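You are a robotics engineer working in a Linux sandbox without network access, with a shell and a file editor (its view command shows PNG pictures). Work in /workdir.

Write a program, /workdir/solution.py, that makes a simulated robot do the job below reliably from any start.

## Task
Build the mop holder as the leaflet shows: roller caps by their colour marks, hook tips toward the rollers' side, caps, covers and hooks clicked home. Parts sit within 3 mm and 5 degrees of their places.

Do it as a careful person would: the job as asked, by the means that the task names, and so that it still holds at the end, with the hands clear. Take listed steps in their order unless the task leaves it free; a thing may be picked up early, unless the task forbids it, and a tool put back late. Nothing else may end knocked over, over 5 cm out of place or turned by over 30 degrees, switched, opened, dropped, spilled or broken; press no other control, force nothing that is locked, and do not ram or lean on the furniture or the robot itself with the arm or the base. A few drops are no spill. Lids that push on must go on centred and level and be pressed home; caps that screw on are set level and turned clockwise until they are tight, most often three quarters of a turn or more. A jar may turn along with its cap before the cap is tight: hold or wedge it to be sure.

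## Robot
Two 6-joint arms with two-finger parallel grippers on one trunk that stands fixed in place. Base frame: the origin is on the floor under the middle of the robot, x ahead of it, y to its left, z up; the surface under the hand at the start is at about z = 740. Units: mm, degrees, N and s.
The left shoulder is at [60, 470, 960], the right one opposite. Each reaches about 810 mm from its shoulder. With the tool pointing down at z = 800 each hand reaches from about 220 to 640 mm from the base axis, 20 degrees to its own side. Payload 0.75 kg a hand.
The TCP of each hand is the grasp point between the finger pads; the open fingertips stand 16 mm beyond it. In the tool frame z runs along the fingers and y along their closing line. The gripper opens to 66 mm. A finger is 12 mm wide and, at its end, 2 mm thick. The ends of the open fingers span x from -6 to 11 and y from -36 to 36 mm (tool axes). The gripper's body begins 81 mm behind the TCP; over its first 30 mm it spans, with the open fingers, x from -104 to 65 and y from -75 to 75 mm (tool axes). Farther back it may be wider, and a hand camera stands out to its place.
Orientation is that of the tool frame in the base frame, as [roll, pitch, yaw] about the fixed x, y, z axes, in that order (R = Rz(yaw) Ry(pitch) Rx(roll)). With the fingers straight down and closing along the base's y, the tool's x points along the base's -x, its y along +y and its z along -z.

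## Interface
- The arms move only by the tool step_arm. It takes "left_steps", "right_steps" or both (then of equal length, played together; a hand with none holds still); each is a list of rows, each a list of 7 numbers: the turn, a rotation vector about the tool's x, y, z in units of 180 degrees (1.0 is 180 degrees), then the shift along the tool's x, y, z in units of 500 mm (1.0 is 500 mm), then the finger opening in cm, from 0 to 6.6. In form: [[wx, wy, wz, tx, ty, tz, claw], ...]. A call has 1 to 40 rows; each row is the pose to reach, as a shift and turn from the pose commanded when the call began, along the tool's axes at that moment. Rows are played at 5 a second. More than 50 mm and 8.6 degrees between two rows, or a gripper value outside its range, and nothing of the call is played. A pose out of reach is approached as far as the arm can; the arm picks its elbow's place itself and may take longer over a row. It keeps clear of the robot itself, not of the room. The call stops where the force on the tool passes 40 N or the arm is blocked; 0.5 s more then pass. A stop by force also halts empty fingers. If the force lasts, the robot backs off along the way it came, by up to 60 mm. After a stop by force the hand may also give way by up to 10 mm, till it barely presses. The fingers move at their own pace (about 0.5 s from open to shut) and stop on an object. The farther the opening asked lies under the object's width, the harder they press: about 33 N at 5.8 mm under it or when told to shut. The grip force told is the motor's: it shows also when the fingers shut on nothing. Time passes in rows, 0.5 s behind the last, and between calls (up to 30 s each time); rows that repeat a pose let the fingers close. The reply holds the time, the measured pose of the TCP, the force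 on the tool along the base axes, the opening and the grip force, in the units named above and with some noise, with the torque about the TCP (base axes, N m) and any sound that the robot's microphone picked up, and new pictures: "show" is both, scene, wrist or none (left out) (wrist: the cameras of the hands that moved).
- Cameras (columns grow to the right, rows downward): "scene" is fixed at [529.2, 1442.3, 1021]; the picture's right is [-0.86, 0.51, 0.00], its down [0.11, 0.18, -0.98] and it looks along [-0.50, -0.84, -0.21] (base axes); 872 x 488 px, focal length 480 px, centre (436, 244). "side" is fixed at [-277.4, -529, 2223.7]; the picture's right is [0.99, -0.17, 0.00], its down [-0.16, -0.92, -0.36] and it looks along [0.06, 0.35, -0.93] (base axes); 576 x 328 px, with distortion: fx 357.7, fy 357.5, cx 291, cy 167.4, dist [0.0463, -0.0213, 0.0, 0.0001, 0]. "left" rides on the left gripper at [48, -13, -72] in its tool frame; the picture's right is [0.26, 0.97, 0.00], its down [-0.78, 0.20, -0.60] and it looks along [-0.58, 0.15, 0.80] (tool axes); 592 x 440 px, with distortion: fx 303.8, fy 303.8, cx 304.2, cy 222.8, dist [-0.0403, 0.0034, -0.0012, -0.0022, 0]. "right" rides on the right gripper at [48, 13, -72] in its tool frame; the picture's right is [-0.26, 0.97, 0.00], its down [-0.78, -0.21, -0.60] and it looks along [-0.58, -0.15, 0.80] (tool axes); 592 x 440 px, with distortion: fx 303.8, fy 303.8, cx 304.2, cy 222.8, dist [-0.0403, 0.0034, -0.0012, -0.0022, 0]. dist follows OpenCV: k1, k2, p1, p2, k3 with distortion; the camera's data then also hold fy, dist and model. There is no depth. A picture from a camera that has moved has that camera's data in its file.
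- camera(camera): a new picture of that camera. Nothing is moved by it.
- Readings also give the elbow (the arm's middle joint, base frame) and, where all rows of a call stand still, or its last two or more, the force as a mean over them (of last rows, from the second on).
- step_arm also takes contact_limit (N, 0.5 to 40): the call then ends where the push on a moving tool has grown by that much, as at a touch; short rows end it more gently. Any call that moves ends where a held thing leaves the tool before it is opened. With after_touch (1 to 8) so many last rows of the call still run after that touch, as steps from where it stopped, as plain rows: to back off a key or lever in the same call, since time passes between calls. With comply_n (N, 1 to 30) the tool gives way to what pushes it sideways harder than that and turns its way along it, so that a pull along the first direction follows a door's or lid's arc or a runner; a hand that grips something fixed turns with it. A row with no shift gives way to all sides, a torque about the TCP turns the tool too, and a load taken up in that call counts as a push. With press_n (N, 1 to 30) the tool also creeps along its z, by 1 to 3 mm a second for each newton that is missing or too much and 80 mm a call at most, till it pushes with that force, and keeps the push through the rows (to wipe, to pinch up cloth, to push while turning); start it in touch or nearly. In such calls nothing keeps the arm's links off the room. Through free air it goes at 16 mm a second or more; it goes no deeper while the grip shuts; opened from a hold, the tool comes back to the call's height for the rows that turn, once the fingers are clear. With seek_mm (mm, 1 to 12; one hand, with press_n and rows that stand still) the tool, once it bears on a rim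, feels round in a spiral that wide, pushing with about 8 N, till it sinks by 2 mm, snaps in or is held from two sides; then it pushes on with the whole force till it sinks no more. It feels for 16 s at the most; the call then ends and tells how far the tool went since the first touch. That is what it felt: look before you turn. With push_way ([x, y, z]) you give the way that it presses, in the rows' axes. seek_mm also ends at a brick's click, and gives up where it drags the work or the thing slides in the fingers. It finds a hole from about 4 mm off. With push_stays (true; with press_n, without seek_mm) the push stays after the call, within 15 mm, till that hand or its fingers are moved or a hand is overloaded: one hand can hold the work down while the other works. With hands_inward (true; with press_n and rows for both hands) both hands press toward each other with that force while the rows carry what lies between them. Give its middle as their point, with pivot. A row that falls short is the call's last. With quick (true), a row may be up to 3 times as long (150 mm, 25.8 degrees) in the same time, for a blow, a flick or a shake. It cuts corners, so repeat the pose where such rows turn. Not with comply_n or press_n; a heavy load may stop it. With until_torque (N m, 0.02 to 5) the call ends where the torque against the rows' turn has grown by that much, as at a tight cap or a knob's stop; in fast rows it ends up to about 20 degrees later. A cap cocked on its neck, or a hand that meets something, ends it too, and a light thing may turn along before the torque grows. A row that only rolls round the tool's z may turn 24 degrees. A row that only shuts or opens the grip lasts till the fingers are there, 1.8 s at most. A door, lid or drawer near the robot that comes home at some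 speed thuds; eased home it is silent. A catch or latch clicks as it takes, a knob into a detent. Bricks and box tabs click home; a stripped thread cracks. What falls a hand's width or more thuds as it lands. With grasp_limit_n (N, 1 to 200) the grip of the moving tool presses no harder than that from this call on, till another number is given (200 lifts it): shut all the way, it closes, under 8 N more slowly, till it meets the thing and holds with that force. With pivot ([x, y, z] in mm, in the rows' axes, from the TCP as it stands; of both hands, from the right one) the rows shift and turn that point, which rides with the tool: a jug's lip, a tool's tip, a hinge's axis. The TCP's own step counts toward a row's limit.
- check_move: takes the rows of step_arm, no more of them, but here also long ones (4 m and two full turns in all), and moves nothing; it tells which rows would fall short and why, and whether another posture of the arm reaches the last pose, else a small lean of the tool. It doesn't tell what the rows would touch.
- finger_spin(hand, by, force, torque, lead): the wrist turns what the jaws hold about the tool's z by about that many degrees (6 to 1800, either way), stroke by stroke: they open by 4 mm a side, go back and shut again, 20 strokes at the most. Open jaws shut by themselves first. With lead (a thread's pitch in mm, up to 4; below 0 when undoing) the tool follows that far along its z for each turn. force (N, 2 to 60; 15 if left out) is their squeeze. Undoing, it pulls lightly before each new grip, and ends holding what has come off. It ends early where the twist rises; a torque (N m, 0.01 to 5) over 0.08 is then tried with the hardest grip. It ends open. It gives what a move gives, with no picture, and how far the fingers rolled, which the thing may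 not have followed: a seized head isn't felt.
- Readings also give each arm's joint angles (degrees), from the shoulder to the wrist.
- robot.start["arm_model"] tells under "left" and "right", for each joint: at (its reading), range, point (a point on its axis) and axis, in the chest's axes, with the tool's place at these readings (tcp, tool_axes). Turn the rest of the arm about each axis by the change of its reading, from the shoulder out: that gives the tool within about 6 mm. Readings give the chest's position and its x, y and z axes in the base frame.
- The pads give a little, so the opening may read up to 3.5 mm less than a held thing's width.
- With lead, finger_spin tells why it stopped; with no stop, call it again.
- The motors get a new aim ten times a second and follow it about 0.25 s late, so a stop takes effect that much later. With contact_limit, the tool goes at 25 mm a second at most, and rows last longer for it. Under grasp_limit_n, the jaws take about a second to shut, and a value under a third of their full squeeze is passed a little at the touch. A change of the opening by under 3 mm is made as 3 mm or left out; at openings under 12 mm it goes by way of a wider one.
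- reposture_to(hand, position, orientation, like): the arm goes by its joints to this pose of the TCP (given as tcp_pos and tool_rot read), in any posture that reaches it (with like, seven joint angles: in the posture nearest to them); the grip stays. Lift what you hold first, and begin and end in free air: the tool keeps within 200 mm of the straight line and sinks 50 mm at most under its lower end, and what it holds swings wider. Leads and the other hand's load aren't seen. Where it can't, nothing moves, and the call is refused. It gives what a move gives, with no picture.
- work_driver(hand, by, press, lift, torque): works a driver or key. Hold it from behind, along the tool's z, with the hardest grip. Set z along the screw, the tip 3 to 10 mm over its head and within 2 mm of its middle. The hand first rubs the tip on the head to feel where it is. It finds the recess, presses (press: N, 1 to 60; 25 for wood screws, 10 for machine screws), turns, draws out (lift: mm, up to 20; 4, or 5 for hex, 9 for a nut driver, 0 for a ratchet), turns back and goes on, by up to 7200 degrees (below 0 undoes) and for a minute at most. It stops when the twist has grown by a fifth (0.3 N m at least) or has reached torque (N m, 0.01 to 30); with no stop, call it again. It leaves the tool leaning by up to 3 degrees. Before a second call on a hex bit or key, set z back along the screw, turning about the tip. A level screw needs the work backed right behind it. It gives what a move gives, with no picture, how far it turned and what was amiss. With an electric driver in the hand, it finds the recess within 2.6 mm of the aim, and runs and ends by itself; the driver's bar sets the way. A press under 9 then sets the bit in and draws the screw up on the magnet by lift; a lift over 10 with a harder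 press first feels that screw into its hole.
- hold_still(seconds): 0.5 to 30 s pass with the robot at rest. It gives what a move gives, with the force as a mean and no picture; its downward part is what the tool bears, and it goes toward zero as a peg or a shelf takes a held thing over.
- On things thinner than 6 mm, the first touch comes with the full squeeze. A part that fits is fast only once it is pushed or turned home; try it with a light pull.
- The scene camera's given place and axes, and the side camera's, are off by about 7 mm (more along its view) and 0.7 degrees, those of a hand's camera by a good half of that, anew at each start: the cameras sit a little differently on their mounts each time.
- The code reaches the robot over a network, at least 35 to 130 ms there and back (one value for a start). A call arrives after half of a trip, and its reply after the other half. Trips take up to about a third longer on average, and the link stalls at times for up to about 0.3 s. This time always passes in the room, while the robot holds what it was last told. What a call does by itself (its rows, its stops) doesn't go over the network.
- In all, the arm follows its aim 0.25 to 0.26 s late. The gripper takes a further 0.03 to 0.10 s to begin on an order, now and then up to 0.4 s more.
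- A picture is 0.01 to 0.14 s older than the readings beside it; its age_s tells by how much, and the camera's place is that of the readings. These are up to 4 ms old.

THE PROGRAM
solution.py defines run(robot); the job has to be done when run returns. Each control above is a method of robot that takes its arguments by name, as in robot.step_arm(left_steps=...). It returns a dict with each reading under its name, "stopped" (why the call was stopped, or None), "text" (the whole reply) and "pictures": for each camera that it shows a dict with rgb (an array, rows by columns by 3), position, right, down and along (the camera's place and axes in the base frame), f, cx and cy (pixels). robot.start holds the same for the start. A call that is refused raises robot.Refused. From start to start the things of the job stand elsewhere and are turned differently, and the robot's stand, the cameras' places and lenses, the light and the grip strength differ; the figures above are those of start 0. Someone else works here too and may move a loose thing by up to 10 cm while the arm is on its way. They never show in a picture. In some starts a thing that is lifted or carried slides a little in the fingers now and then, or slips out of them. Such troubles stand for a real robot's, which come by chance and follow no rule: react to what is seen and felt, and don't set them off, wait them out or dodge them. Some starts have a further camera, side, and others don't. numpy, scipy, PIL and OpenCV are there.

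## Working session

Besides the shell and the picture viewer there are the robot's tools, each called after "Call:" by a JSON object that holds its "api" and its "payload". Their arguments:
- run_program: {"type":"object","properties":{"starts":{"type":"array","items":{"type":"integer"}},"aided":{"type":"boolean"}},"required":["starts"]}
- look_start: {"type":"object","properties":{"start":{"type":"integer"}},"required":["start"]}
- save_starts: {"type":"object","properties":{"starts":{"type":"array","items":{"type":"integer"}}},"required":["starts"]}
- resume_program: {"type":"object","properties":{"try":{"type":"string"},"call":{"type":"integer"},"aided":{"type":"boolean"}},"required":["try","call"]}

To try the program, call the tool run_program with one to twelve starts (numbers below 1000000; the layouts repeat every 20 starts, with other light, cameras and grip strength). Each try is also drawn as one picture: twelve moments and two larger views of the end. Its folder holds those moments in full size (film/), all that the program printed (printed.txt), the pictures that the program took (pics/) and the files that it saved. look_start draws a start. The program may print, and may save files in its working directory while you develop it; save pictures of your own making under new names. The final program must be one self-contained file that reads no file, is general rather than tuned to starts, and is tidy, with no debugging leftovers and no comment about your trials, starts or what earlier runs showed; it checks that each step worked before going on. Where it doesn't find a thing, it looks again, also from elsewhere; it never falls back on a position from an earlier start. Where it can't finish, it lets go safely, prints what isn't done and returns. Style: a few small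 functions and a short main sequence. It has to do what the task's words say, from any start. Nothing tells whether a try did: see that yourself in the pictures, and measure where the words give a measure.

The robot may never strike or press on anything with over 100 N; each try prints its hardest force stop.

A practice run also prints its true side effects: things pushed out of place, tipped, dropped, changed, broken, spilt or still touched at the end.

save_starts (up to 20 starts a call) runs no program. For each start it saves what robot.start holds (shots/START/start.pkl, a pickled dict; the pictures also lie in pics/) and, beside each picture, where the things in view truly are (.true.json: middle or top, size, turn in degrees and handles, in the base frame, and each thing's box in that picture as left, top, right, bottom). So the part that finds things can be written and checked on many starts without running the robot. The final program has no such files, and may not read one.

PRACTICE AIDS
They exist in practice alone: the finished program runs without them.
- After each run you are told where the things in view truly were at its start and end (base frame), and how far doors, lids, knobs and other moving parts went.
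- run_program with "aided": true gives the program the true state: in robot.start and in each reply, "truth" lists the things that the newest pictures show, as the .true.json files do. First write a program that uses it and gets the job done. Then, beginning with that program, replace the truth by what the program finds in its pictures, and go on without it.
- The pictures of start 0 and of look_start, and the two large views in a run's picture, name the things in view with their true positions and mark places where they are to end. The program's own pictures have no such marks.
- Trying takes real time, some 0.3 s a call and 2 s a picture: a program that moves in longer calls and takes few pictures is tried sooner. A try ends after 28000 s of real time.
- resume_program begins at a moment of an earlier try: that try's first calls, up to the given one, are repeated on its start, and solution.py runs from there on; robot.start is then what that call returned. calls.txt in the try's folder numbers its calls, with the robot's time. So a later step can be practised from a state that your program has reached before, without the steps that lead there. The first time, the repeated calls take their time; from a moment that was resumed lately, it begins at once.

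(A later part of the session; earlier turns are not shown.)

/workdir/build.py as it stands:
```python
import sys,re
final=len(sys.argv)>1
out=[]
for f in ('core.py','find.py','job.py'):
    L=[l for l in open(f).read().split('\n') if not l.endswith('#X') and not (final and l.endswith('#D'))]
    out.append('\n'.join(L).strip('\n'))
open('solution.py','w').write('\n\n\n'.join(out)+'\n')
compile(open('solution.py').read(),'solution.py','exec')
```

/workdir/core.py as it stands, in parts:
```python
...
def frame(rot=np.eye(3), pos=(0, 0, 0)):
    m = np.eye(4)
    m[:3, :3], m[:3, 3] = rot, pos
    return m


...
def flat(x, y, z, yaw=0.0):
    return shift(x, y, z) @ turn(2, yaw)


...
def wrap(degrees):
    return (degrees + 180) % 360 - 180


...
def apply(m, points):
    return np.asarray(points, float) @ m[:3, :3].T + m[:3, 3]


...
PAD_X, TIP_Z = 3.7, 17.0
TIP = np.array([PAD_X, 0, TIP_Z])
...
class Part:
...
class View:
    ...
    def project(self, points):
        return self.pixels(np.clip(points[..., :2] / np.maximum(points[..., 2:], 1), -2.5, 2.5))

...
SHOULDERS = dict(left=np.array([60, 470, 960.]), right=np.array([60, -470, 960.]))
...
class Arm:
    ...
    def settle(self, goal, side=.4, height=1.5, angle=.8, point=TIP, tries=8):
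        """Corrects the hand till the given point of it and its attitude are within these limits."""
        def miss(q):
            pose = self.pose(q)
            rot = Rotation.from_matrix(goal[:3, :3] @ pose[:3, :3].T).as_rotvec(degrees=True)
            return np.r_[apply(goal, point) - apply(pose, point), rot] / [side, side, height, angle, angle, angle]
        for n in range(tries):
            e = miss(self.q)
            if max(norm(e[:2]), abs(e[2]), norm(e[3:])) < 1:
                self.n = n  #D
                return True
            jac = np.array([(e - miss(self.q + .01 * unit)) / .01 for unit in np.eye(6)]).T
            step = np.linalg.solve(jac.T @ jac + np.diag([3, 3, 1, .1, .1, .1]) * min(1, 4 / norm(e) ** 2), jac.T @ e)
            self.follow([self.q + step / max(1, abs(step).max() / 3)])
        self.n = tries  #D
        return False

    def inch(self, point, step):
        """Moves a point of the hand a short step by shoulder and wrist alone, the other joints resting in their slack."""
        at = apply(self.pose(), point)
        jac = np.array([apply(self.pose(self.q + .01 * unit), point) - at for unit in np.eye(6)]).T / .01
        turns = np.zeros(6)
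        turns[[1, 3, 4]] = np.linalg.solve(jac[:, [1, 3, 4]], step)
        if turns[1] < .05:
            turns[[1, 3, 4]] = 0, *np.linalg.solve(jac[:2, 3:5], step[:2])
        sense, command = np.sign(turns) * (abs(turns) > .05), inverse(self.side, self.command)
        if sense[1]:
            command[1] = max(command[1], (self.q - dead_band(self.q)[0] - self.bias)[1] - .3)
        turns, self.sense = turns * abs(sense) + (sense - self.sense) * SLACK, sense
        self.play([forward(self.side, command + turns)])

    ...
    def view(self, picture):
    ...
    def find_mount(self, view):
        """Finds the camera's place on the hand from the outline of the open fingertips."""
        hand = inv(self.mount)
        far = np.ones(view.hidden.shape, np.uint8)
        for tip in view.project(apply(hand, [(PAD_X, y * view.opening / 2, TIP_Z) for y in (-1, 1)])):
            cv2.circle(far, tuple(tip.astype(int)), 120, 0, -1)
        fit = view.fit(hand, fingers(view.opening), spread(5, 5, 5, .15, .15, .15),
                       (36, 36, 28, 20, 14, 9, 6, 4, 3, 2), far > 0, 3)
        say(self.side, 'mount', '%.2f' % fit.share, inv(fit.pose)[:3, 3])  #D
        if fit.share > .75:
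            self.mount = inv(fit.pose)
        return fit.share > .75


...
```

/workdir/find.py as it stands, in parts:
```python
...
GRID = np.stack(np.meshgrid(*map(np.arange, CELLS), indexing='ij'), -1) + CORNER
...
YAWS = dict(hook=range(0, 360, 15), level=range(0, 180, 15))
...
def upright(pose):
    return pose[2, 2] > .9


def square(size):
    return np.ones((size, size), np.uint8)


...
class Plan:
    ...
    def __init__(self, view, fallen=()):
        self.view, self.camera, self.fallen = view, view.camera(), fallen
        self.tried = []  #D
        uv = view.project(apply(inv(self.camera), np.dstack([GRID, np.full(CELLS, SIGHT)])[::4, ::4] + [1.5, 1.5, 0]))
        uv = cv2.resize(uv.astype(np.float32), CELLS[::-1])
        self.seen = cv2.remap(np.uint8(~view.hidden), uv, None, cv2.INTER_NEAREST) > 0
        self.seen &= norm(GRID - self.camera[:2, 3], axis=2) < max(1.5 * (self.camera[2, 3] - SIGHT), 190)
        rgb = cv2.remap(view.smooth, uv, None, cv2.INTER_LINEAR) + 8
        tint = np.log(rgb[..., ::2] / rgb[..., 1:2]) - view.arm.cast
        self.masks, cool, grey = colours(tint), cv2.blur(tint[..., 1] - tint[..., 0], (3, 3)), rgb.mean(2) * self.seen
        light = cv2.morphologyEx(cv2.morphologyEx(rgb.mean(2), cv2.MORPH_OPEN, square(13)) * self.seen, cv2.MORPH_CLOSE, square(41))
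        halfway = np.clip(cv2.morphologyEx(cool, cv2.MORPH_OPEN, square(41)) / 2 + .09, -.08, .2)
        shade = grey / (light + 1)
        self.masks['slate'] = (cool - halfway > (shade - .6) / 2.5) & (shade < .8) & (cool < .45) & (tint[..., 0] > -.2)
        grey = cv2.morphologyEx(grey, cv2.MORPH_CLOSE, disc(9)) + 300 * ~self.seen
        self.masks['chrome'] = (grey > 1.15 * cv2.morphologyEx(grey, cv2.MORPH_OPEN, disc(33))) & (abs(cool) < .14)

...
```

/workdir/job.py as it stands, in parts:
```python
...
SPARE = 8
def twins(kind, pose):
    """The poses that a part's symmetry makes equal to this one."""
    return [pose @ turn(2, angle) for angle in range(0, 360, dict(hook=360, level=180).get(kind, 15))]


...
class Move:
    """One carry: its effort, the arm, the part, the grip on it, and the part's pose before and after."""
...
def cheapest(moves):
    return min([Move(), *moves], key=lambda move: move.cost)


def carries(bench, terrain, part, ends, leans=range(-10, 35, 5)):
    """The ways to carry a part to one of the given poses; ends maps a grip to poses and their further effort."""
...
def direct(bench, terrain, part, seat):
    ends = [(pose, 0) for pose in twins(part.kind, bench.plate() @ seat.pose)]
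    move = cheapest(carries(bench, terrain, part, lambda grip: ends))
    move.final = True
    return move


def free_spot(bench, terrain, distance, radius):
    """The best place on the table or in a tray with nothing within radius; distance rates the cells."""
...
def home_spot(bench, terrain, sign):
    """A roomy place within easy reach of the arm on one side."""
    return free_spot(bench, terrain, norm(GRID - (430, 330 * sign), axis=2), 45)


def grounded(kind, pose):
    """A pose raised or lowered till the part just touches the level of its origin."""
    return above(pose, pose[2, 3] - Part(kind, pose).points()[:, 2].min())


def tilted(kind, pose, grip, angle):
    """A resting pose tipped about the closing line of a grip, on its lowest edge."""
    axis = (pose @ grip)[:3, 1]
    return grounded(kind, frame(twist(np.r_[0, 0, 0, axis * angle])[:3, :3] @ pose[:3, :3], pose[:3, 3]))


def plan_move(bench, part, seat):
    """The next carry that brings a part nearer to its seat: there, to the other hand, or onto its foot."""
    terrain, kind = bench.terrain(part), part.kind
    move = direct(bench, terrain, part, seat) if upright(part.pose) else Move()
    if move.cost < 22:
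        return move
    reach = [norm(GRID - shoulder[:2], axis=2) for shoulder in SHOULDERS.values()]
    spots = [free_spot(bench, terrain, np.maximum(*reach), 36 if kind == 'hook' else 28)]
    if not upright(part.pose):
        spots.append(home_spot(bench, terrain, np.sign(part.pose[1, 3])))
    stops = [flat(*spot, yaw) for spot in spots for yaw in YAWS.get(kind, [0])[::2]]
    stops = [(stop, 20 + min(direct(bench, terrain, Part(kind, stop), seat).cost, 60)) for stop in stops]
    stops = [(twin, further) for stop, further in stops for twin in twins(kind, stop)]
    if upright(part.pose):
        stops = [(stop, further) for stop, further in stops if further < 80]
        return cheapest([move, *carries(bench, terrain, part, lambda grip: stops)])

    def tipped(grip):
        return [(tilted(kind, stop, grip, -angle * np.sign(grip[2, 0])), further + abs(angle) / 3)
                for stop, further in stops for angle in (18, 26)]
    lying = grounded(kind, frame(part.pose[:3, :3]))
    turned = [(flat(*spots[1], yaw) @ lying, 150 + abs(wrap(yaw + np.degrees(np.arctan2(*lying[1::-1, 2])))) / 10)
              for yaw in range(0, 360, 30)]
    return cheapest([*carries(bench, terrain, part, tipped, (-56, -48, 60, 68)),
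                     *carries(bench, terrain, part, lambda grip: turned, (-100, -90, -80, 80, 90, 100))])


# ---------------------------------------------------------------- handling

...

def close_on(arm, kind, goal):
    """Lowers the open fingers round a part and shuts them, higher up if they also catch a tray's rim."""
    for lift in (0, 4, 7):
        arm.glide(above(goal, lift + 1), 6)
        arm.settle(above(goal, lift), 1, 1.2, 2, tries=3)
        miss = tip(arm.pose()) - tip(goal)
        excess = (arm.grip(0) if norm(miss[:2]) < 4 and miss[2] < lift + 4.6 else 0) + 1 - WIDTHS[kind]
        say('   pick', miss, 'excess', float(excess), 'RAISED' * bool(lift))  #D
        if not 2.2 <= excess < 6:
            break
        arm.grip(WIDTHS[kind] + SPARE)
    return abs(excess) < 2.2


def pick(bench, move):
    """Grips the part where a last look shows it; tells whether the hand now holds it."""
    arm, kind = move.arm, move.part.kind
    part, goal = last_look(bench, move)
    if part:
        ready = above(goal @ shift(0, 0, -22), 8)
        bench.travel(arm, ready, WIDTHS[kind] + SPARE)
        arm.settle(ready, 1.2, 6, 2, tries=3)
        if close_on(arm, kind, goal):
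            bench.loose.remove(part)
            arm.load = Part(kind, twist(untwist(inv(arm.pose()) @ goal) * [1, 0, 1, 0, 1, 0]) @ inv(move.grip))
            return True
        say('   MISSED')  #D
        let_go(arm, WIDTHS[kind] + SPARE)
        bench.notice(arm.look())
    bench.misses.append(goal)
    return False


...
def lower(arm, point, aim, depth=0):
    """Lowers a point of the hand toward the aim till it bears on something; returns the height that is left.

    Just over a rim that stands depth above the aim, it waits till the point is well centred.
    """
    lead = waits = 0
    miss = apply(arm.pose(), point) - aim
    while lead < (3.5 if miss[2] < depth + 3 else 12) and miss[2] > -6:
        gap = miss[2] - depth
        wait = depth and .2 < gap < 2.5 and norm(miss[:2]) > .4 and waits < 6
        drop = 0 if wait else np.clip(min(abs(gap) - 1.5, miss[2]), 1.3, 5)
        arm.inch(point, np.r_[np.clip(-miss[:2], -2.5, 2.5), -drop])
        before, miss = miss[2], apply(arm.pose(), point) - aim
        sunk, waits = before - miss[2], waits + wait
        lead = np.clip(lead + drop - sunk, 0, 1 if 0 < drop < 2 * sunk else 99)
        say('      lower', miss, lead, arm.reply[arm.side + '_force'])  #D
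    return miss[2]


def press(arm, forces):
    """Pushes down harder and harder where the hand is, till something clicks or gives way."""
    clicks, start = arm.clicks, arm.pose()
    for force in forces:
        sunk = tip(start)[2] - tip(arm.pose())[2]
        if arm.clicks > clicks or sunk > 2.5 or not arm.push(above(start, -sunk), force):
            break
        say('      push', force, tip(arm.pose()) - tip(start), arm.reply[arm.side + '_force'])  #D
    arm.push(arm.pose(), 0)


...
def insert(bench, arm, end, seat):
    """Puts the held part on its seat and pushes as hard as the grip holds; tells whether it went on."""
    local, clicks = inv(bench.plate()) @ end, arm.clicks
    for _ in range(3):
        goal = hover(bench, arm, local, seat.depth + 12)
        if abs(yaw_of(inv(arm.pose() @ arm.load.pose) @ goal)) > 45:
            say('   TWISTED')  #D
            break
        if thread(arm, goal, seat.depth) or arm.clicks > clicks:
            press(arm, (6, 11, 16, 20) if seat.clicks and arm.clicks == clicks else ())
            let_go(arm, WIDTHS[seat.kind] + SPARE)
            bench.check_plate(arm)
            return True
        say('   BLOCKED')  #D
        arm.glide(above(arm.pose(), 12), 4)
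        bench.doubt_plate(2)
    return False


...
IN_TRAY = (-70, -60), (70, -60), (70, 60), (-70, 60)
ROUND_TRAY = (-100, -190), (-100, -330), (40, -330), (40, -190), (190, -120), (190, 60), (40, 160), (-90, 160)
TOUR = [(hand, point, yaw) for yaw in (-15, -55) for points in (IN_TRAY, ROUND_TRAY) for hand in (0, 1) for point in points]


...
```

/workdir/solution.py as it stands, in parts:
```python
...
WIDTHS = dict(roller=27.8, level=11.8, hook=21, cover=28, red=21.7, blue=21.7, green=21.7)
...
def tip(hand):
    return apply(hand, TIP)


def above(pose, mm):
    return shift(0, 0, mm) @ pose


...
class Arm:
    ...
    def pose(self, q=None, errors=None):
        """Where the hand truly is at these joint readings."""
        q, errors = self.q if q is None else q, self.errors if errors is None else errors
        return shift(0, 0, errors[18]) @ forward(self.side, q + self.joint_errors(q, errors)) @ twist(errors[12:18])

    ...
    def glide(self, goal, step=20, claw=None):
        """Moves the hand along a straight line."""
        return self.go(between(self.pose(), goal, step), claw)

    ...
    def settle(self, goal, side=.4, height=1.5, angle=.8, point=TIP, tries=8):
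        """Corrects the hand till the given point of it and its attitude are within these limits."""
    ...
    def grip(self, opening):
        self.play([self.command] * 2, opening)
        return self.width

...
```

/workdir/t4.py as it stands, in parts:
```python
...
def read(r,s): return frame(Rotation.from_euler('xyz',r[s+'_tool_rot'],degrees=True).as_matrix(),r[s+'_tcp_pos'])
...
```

View /workdir/v/a.png

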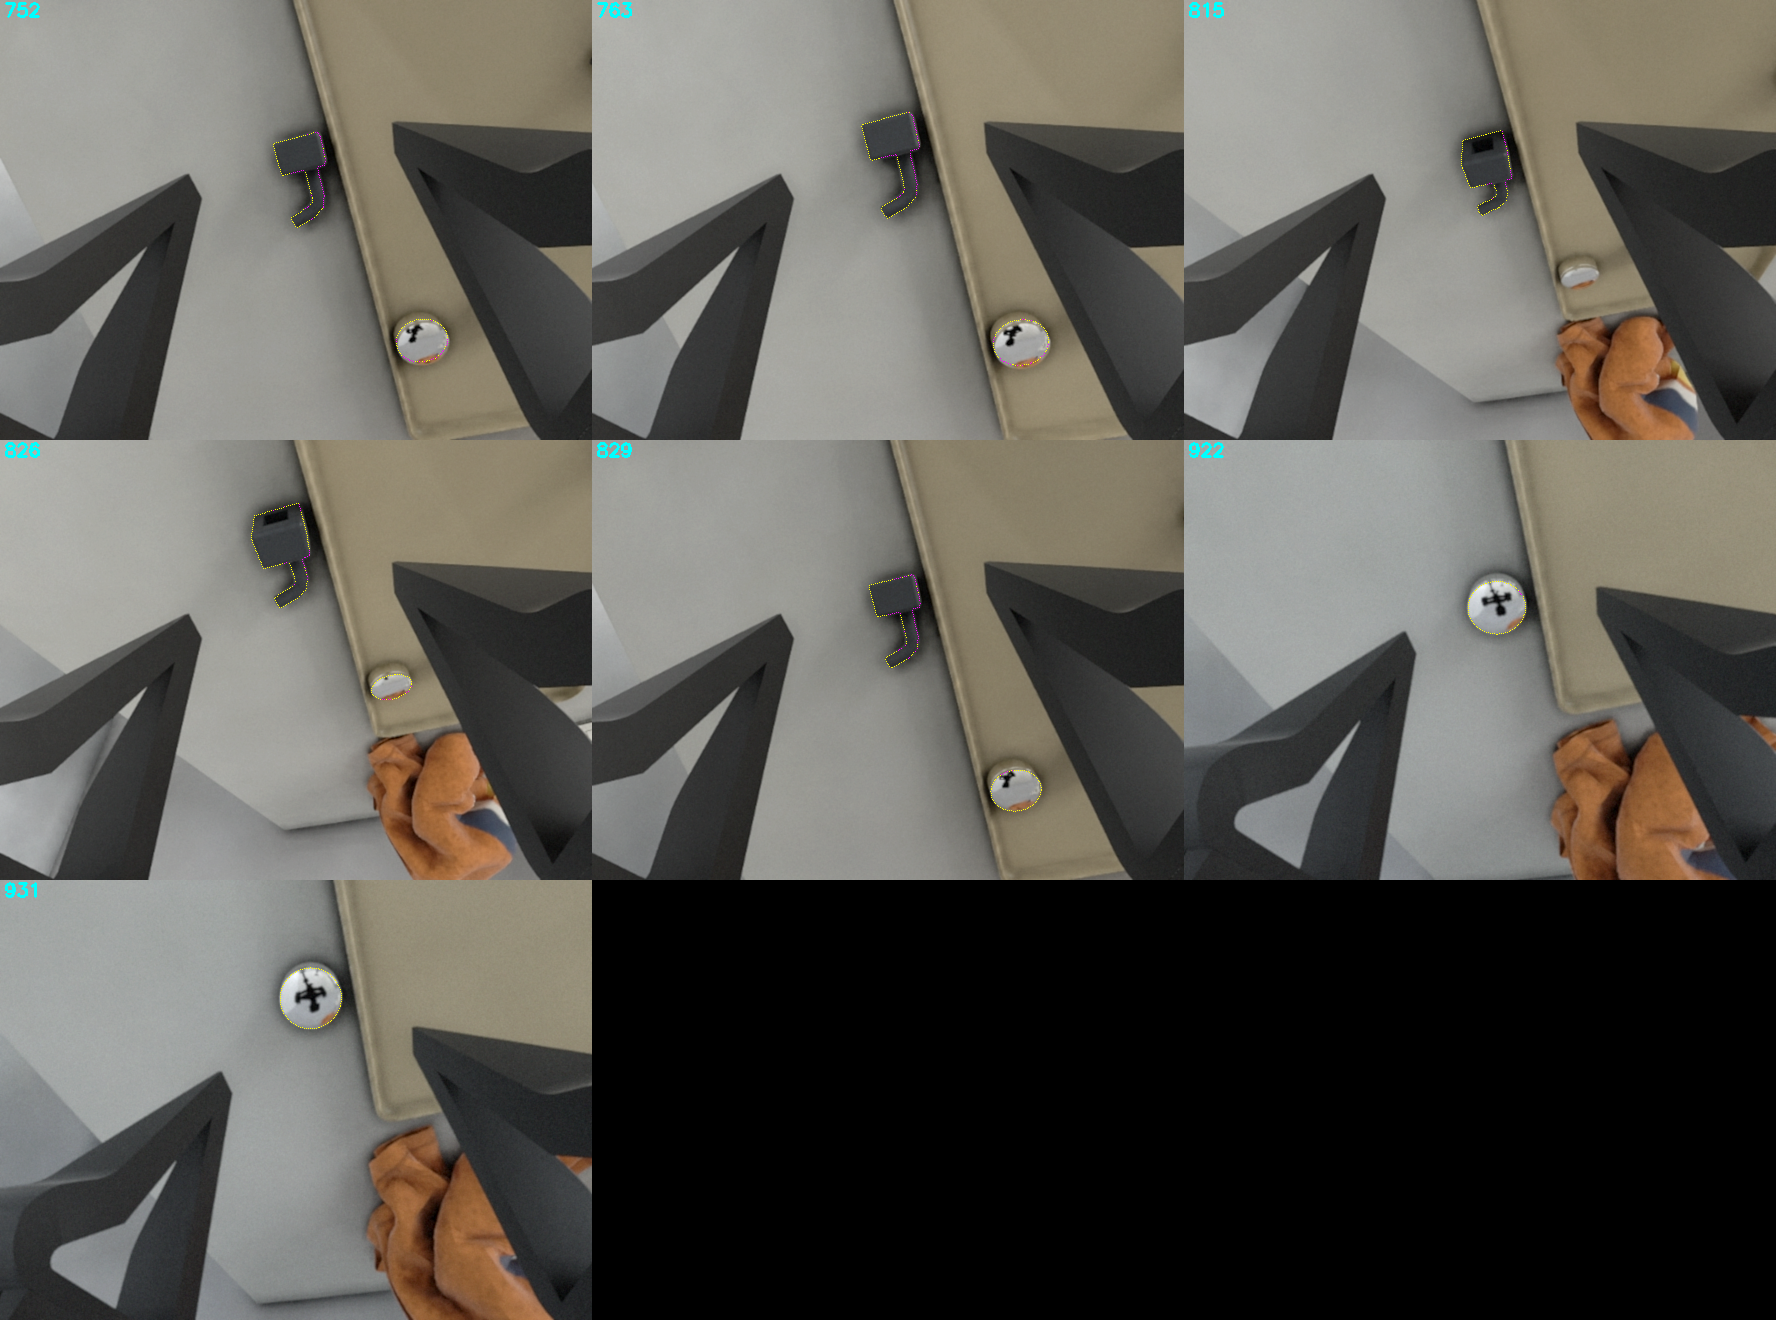

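```bash
cd /workdir && python3 - <<'E'
s=open('job.py').read()
old=s[s.index("def close_on(arm, kind, goal):"):s.index("def pick(bench, move):")]
new='''def close_on(arm, kind, goal):
    """Lowers the open fingers round a part and shuts them, higher up if a tray's rim is in their way."""
    for lift in (0, 4, 7):
        arm.glide(above(goal, lift + 1), 6)
        arm.settle(above(goal, lift), 1, 1.2, 2, tries=3)
        miss = tip(arm.pose()) - tip(goal)
        say('   pick', miss, 'RAISED' * bool(lift))  #D
        if norm(miss[:2]) < 4 and miss[2] < lift + 4.6:
            excess = arm.grip(0) + 1 - WIDTHS[kind]
            say('   excess', float(excess))  #D
            if not 2.2 <= excess < 6:
                return abs(excess) < 2.2
            arm.grip(WIDTHS[kind] + SPARE)
        elif kind != 'hook':  # the other parts are better tried from another side
            break
    return False


'''
s=s.replace(old,new)
open('job.py','w').write(s)
E
cat > /tmp/lint.py <<'E'
import ast,re,collections
src=open('/workdir/solution.py').read(); t=ast.parse(src)
words=collections.Counter(re.findall(r'[A-Za-z_]\w*',src))
for n in ast.walk(t):
    names=[]
    if isinstance(n,(ast.FunctionDef,ast.ClassDef)): names=[n.name]
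    if isinstance(n,ast.Name) and isinstance(n.ctx,ast.Store): names=[n.id]
    if isinstance(n,ast.Attribute) and isinstance(n.ctx,ast.Store): names=[n.attr]
    if isinstance(n,ast.alias): names=[n.asname or n.name]
    for x in names:
        if words[x]<2 and x!='run': print('unused',x,n.lineno)
    if isinstance(n,ast.FunctionDef):
        loads={m.id for m in ast.walk(n) if isinstance(m,ast.Name) and isinstance(m.ctx,ast.Load)}
        for m in ast.walk(n):
            if isinstance(m,ast.Name) and isinstance(m.ctx,ast.Store) and m.id not in loads and m.id!='_': print('unused local',m.id,m.lineno)
        for a in n.args.args:
            if a.arg not in loads and a.arg!='self': print('unused arg',a.arg,n.lineno)
        if n.end_lineno-n.lineno>21: print('long',n.name,n.end_lineno-n.lineno+1)
import builtins
defined={n.name for n in ast.walk(t) if isinstance(n,(ast.FunctionDef,ast.ClassDef))}|{n.id for n in ast.walk(t) if isinstance(n,ast.Name) and isinstance(n.ctx,ast.Store)}|{n.arg for n in ast.walk(t) if isinstance(n,ast.arg)}|{(n.asname or n.name) for n in ast.walk(t) if isinstance(n,ast.alias)}|{n.name for n in ast.walk(t) if isinstance(n,ast.ExceptHandler)}|set(dir(builtins))
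for n in ast.walk(t):
    if isinstance(n,ast.Name) and n.id not in defined: print('undefined',n.id,n.lineno)
top={n.name for n in t.body if isinstance(n,(ast.FunctionDef,ast.ClassDef))}
for n in ast.walk(t):
    if isinstance(n,ast.Name) and isinstance(n.ctx,ast.Store) and n.id in top: print('shadows',n.id,n.lineno)
    if isinstance(n,ast.arg) and n.arg in top: print('shadows',n.arg,n.lineno)
for i,l in enumerate(src.split('\n'),1):
    if len(l)>120: print('wide',i,len(l))
print(src.count('\n'),'lines')
E
python3 build.py final && python3 /tmp/lint.py; sed -n 1,14p solution.py
```

```text
long plan_move 25
unused local n 483
shadows lead 1058
shadows tip 570
shadows lead 1067
wide 493 122
wide 678 132
wide 1213 124
1366 lines
from contextlib import suppress
from functools import lru_cache
from itertools import combinations, cycle, product

import cv2
import numpy as np
from numpy.linalg import inv, norm
from scipy.spatial.transform import Rotation

# ---------------------------------------------------------------- geometry

TABLE, TRAY_FLOOR, PLATE_TOP = 740.0, 744.0, 752.0
```

```bash
cd /workdir && python3 - <<'E'
s=open('core.py').read()
s='''"""Builds the mop holder: level, rollers, roller caps, hooks and covers, in the leaflet's order.

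The hand cameras fit models of the plate and the parts to the edges in their pictures; the same fits teach the
program each arm's errors. Every part is looked at before it is gripped, again in the fingers over its seat, then
lowered by feel and, if it is a push fit, pressed till it is heard to click. Units are mm, degrees and N.
"""
'''+s
s=s.replace("        for n in range(tries):\n            e = miss(self.q)","        for _ in range(tries):\n            e = miss(self.q)")
s=s.replace("                self.n = n  #D\n","").replace("        self.n = tries  #D\n","")
s=s.replace('''        for tip in view.project(apply(hand, [(PAD_X, y * view.opening / 2, TIP_Z) for y in (-1, 1)])):
            cv2.circle(far, tuple(tip.astype(int)), 120, 0, -1)''','''        for pixel in view.project(apply(hand, [(PAD_X, y * view.opening / 2, TIP_Z) for y in (-1, 1)])):
            cv2.circle(far, tuple(pixel.astype(int)), 120, 0, -1)''')
s=s.replace('"""Moves a point of the hand a short step by shoulder and wrist alone, the other joints resting in their slack."""','"""Moves a point of the hand a short step by shoulder and wrist; the other joints rest in their slack."""')
open('core.py','w').write(s)
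s=open('find.py').read()
s=s.replace('''        light = cv2.morphologyEx(cv2.morphologyEx(rgb.mean(2), cv2.MORPH_OPEN, square(13)) * self.seen, cv2.MORPH_CLOSE, square(41))
''','''        light = cv2.morphologyEx(rgb.mean(2), cv2.MORPH_OPEN, square(13)) * self.seen
        light = cv2.morphologyEx(light, cv2.MORPH_CLOSE, square(41))
''')
open('find.py','w').write(s)
s=open('job.py').read()
old=s[s.index("    lead = waits = 0\n"):s.index("def press(arm, forces):")]
s=s.replace(old,old.replace('lead','ahead'))
s=s.replace('''TOUR = [(hand, point, yaw) for yaw in (-15, -55) for points in (IN_TRAY, ROUND_TRAY) for hand in (0, 1) for point in points]''','''TOUR = [(hand, point, yaw) for yaw in (-15, -55) for points in (IN_TRAY, ROUND_TRAY)
        for hand in (0, 1) for point in points]''')
old=s[s.index("def plan_move(bench, part, seat):"):s.index("# ---------------------------------------------------------------- handling")]
new='''def stopovers(bench, terrain, kind, spots, seat):
    """The upright poses of a part at the given spots, each with the effort of going on from there to its seat."""
    stops = [flat(*spot, yaw) for spot in spots for yaw in YAWS.get(kind, [0])[::2]]
    efforts = [20 + min(direct(bench, terrain, Part(kind, stop), seat).cost, 60) for stop in stops]
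    return [(twin, further) for stop, further in zip(stops, efforts) for twin in twins(kind, stop)]


def stand_up(bench, terrain, part, spots, seat):
    """The carry that tips a lying part onto its foot, or else lays it down turned so that it can be tipped."""
    kind, stops = part.kind, stopovers(bench, terrain, part.kind, spots, seat)

    def tipped(grip):
        return [(tilted(kind, stop, grip, -angle * np.sign(grip[2, 0])), further + abs(angle) / 3)
                for stop, further in stops for angle in (18, 26)]
    lying = grounded(kind, frame(part.pose[:3, :3]))
    turned = [(flat(*spots[-1], yaw) @ lying, 150 + abs(wrap(yaw + np.degrees(np.arctan2(*lying[1::-1, 2])))) / 10)
              for yaw in range(0, 360, 30)]
    return cheapest([*carries(bench, terrain, part, tipped, (-56, -48, 60, 68)),
                     *carries(bench, terrain, part, lambda grip: turned, (-100, -90, -80, 80, 90, 100))])


def plan_move(bench, part, seat):
    """The next carry that brings a part nearer to its seat: there, to the other hand, or onto its foot."""
    terrain = bench.terrain(part)
    move = direct(bench, terrain, part, seat) if upright(part.pose) else Move()
    if move.cost < 22:
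        return move
    reach = [norm(GRID - shoulder[:2], axis=2) for shoulder in SHOULDERS.values()]
    shared = free_spot(bench, terrain, np.maximum(*reach), 36 if part.kind == 'hook' else 28)
    if not upright(part.pose):
        return stand_up(bench, terrain, part, [shared, home_spot(bench, terrain, np.sign(part.pose[1, 3]))], seat)
    stops = [(stop, further) for stop, further in stopovers(bench, terrain, part.kind, [shared], seat) if further < 80]
    return cheapest([move, *carries(bench, terrain, part, lambda grip: stops)])


'''
s=s.replace(old,new)
open('job.py','w').write(s)
E
python3 build.py final && python3 /tmp/lint.py; python3 /tmp/plansim.py 1 6 | tail -3; grep -n "settle(" solution.py; sed -n '/def resync/,/def room/p' core.py
```

```text
1382 lines
         r cost 73 crowd 26/0 to [ 430. -392.] lean -22/41 look -22 !!
         rF cost 6 crowd 0/0 to [ 368. -253.] lean 9/9 look 10
bad 0 [0 3 2 1]
483:    def settle(self, goal, side=.4, height=1.5, angle=.8, point=TIP, tries=8):
1030:        arm.settle(above(goal, lift), 1, 1.2, 2, tries=3)
1049:        arm.settle(ready, 1.2, 6, 2, tries=3)
1143:    arm.settle(above(hand, depth + 6), 1.5, 3, 1, foot, 3)
1247:    arm.settle(goal, 1, 2, 2, tries=3)
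    def resync(self):
        """Gives the arm an absolute command, so that the steps that follow start from a known one."""
        self.command, self.sense = forward(self.side, self.q - np.mean(dead_band(self.q), 0) - self.bias), np.zeros(6)
        angles = Rotation.from_matrix(self.command[:3, :3]).as_euler('xyz', degrees=True)
        self.note(self.robot.reposture_to(hand=self.side, position=self.command[:3, 3].tolist(),
                                          orientation=angles.tolist(), like=self.reply[self.side + '_joint angles']))

    def room(self, pose):
```

```bash
cd /workdir && python3 - <<'E'
s=open('core.py').read()
s=s.replace("def settle(self, goal, side=.4, height=1.5, angle=.8, point=TIP, tries=8):","def settle(self, goal, side, height, angle, point=TIP):")
s=s.replace('"""Corrects the hand till the given point of it and its attitude are within these limits."""','"""Corrects the hand, three times at most, till a point of it and its attitude are within these limits."""')
s=s.replace("        for _ in range(tries):\n","        for _ in range(3):\n")
s=s.replace("norm(e[3:])) < 1:\n                return True\n","norm(e[3:])) < 1:\n                break\n")
s=s.replace("abs(step).max() / 3)])\n        return False\n","abs(step).max() / 3)])\n")
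open('core.py','w').write(s)
s=open('job.py').read()
s=s.replace(", tries=3)",")").replace("1.5, 3, 1, foot, 3)","1.5, 3, 1, foot)")
open('job.py','w').write(s)
E
sed -n '/def settle/,/def inch/p' core.py; grep -n "settle(" job.py; python3 build.py final && python3 /tmp/lint.py; python3 build.py; cp core.py bak/core_032.py; cp find.py bak/find_032.py; cp job.py bak/job_032.py
```

```text
    def settle(self, goal, side, height, angle, point=TIP):
        """Corrects the hand, three times at most, till a point of it and its attitude are within these limits."""
        def miss(q):
            pose = self.pose(q)
            rot = Rotation.from_matrix(goal[:3, :3] @ pose[:3, :3].T).as_rotvec(degrees=True)
            return np.r_[apply(goal, point) - apply(pose, point), rot] / [side, side, height, angle, angle, angle]
        for _ in range(3):
            e = miss(self.q)
            if max(norm(e[:2]), abs(e[2]), norm(e[3:])) < 1:
                break
            jac = np.array([(e - miss(self.q + .01 * unit)) / .01 for unit in np.eye(6)]).T
            step = np.linalg.solve(jac.T @ jac + np.diag([3, 3, 1, .1, .1, .1]) * min(1, 4 / norm(e) ** 2), jac.T @ e)
            self.follow([self.q + step / max(1, abs(step).max() / 3)])

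    def inch(self, point, step):
264:        arm.settle(above(goal, lift), 1, 1.2, 2)
285:        arm.settle(ready, 1.2, 6, 2)
383:    arm.settle(above(hand, depth + 6), 1.5, 3, 1, foot)
492:    arm.settle(goal, 1, 2, 2)
1381 lines
```

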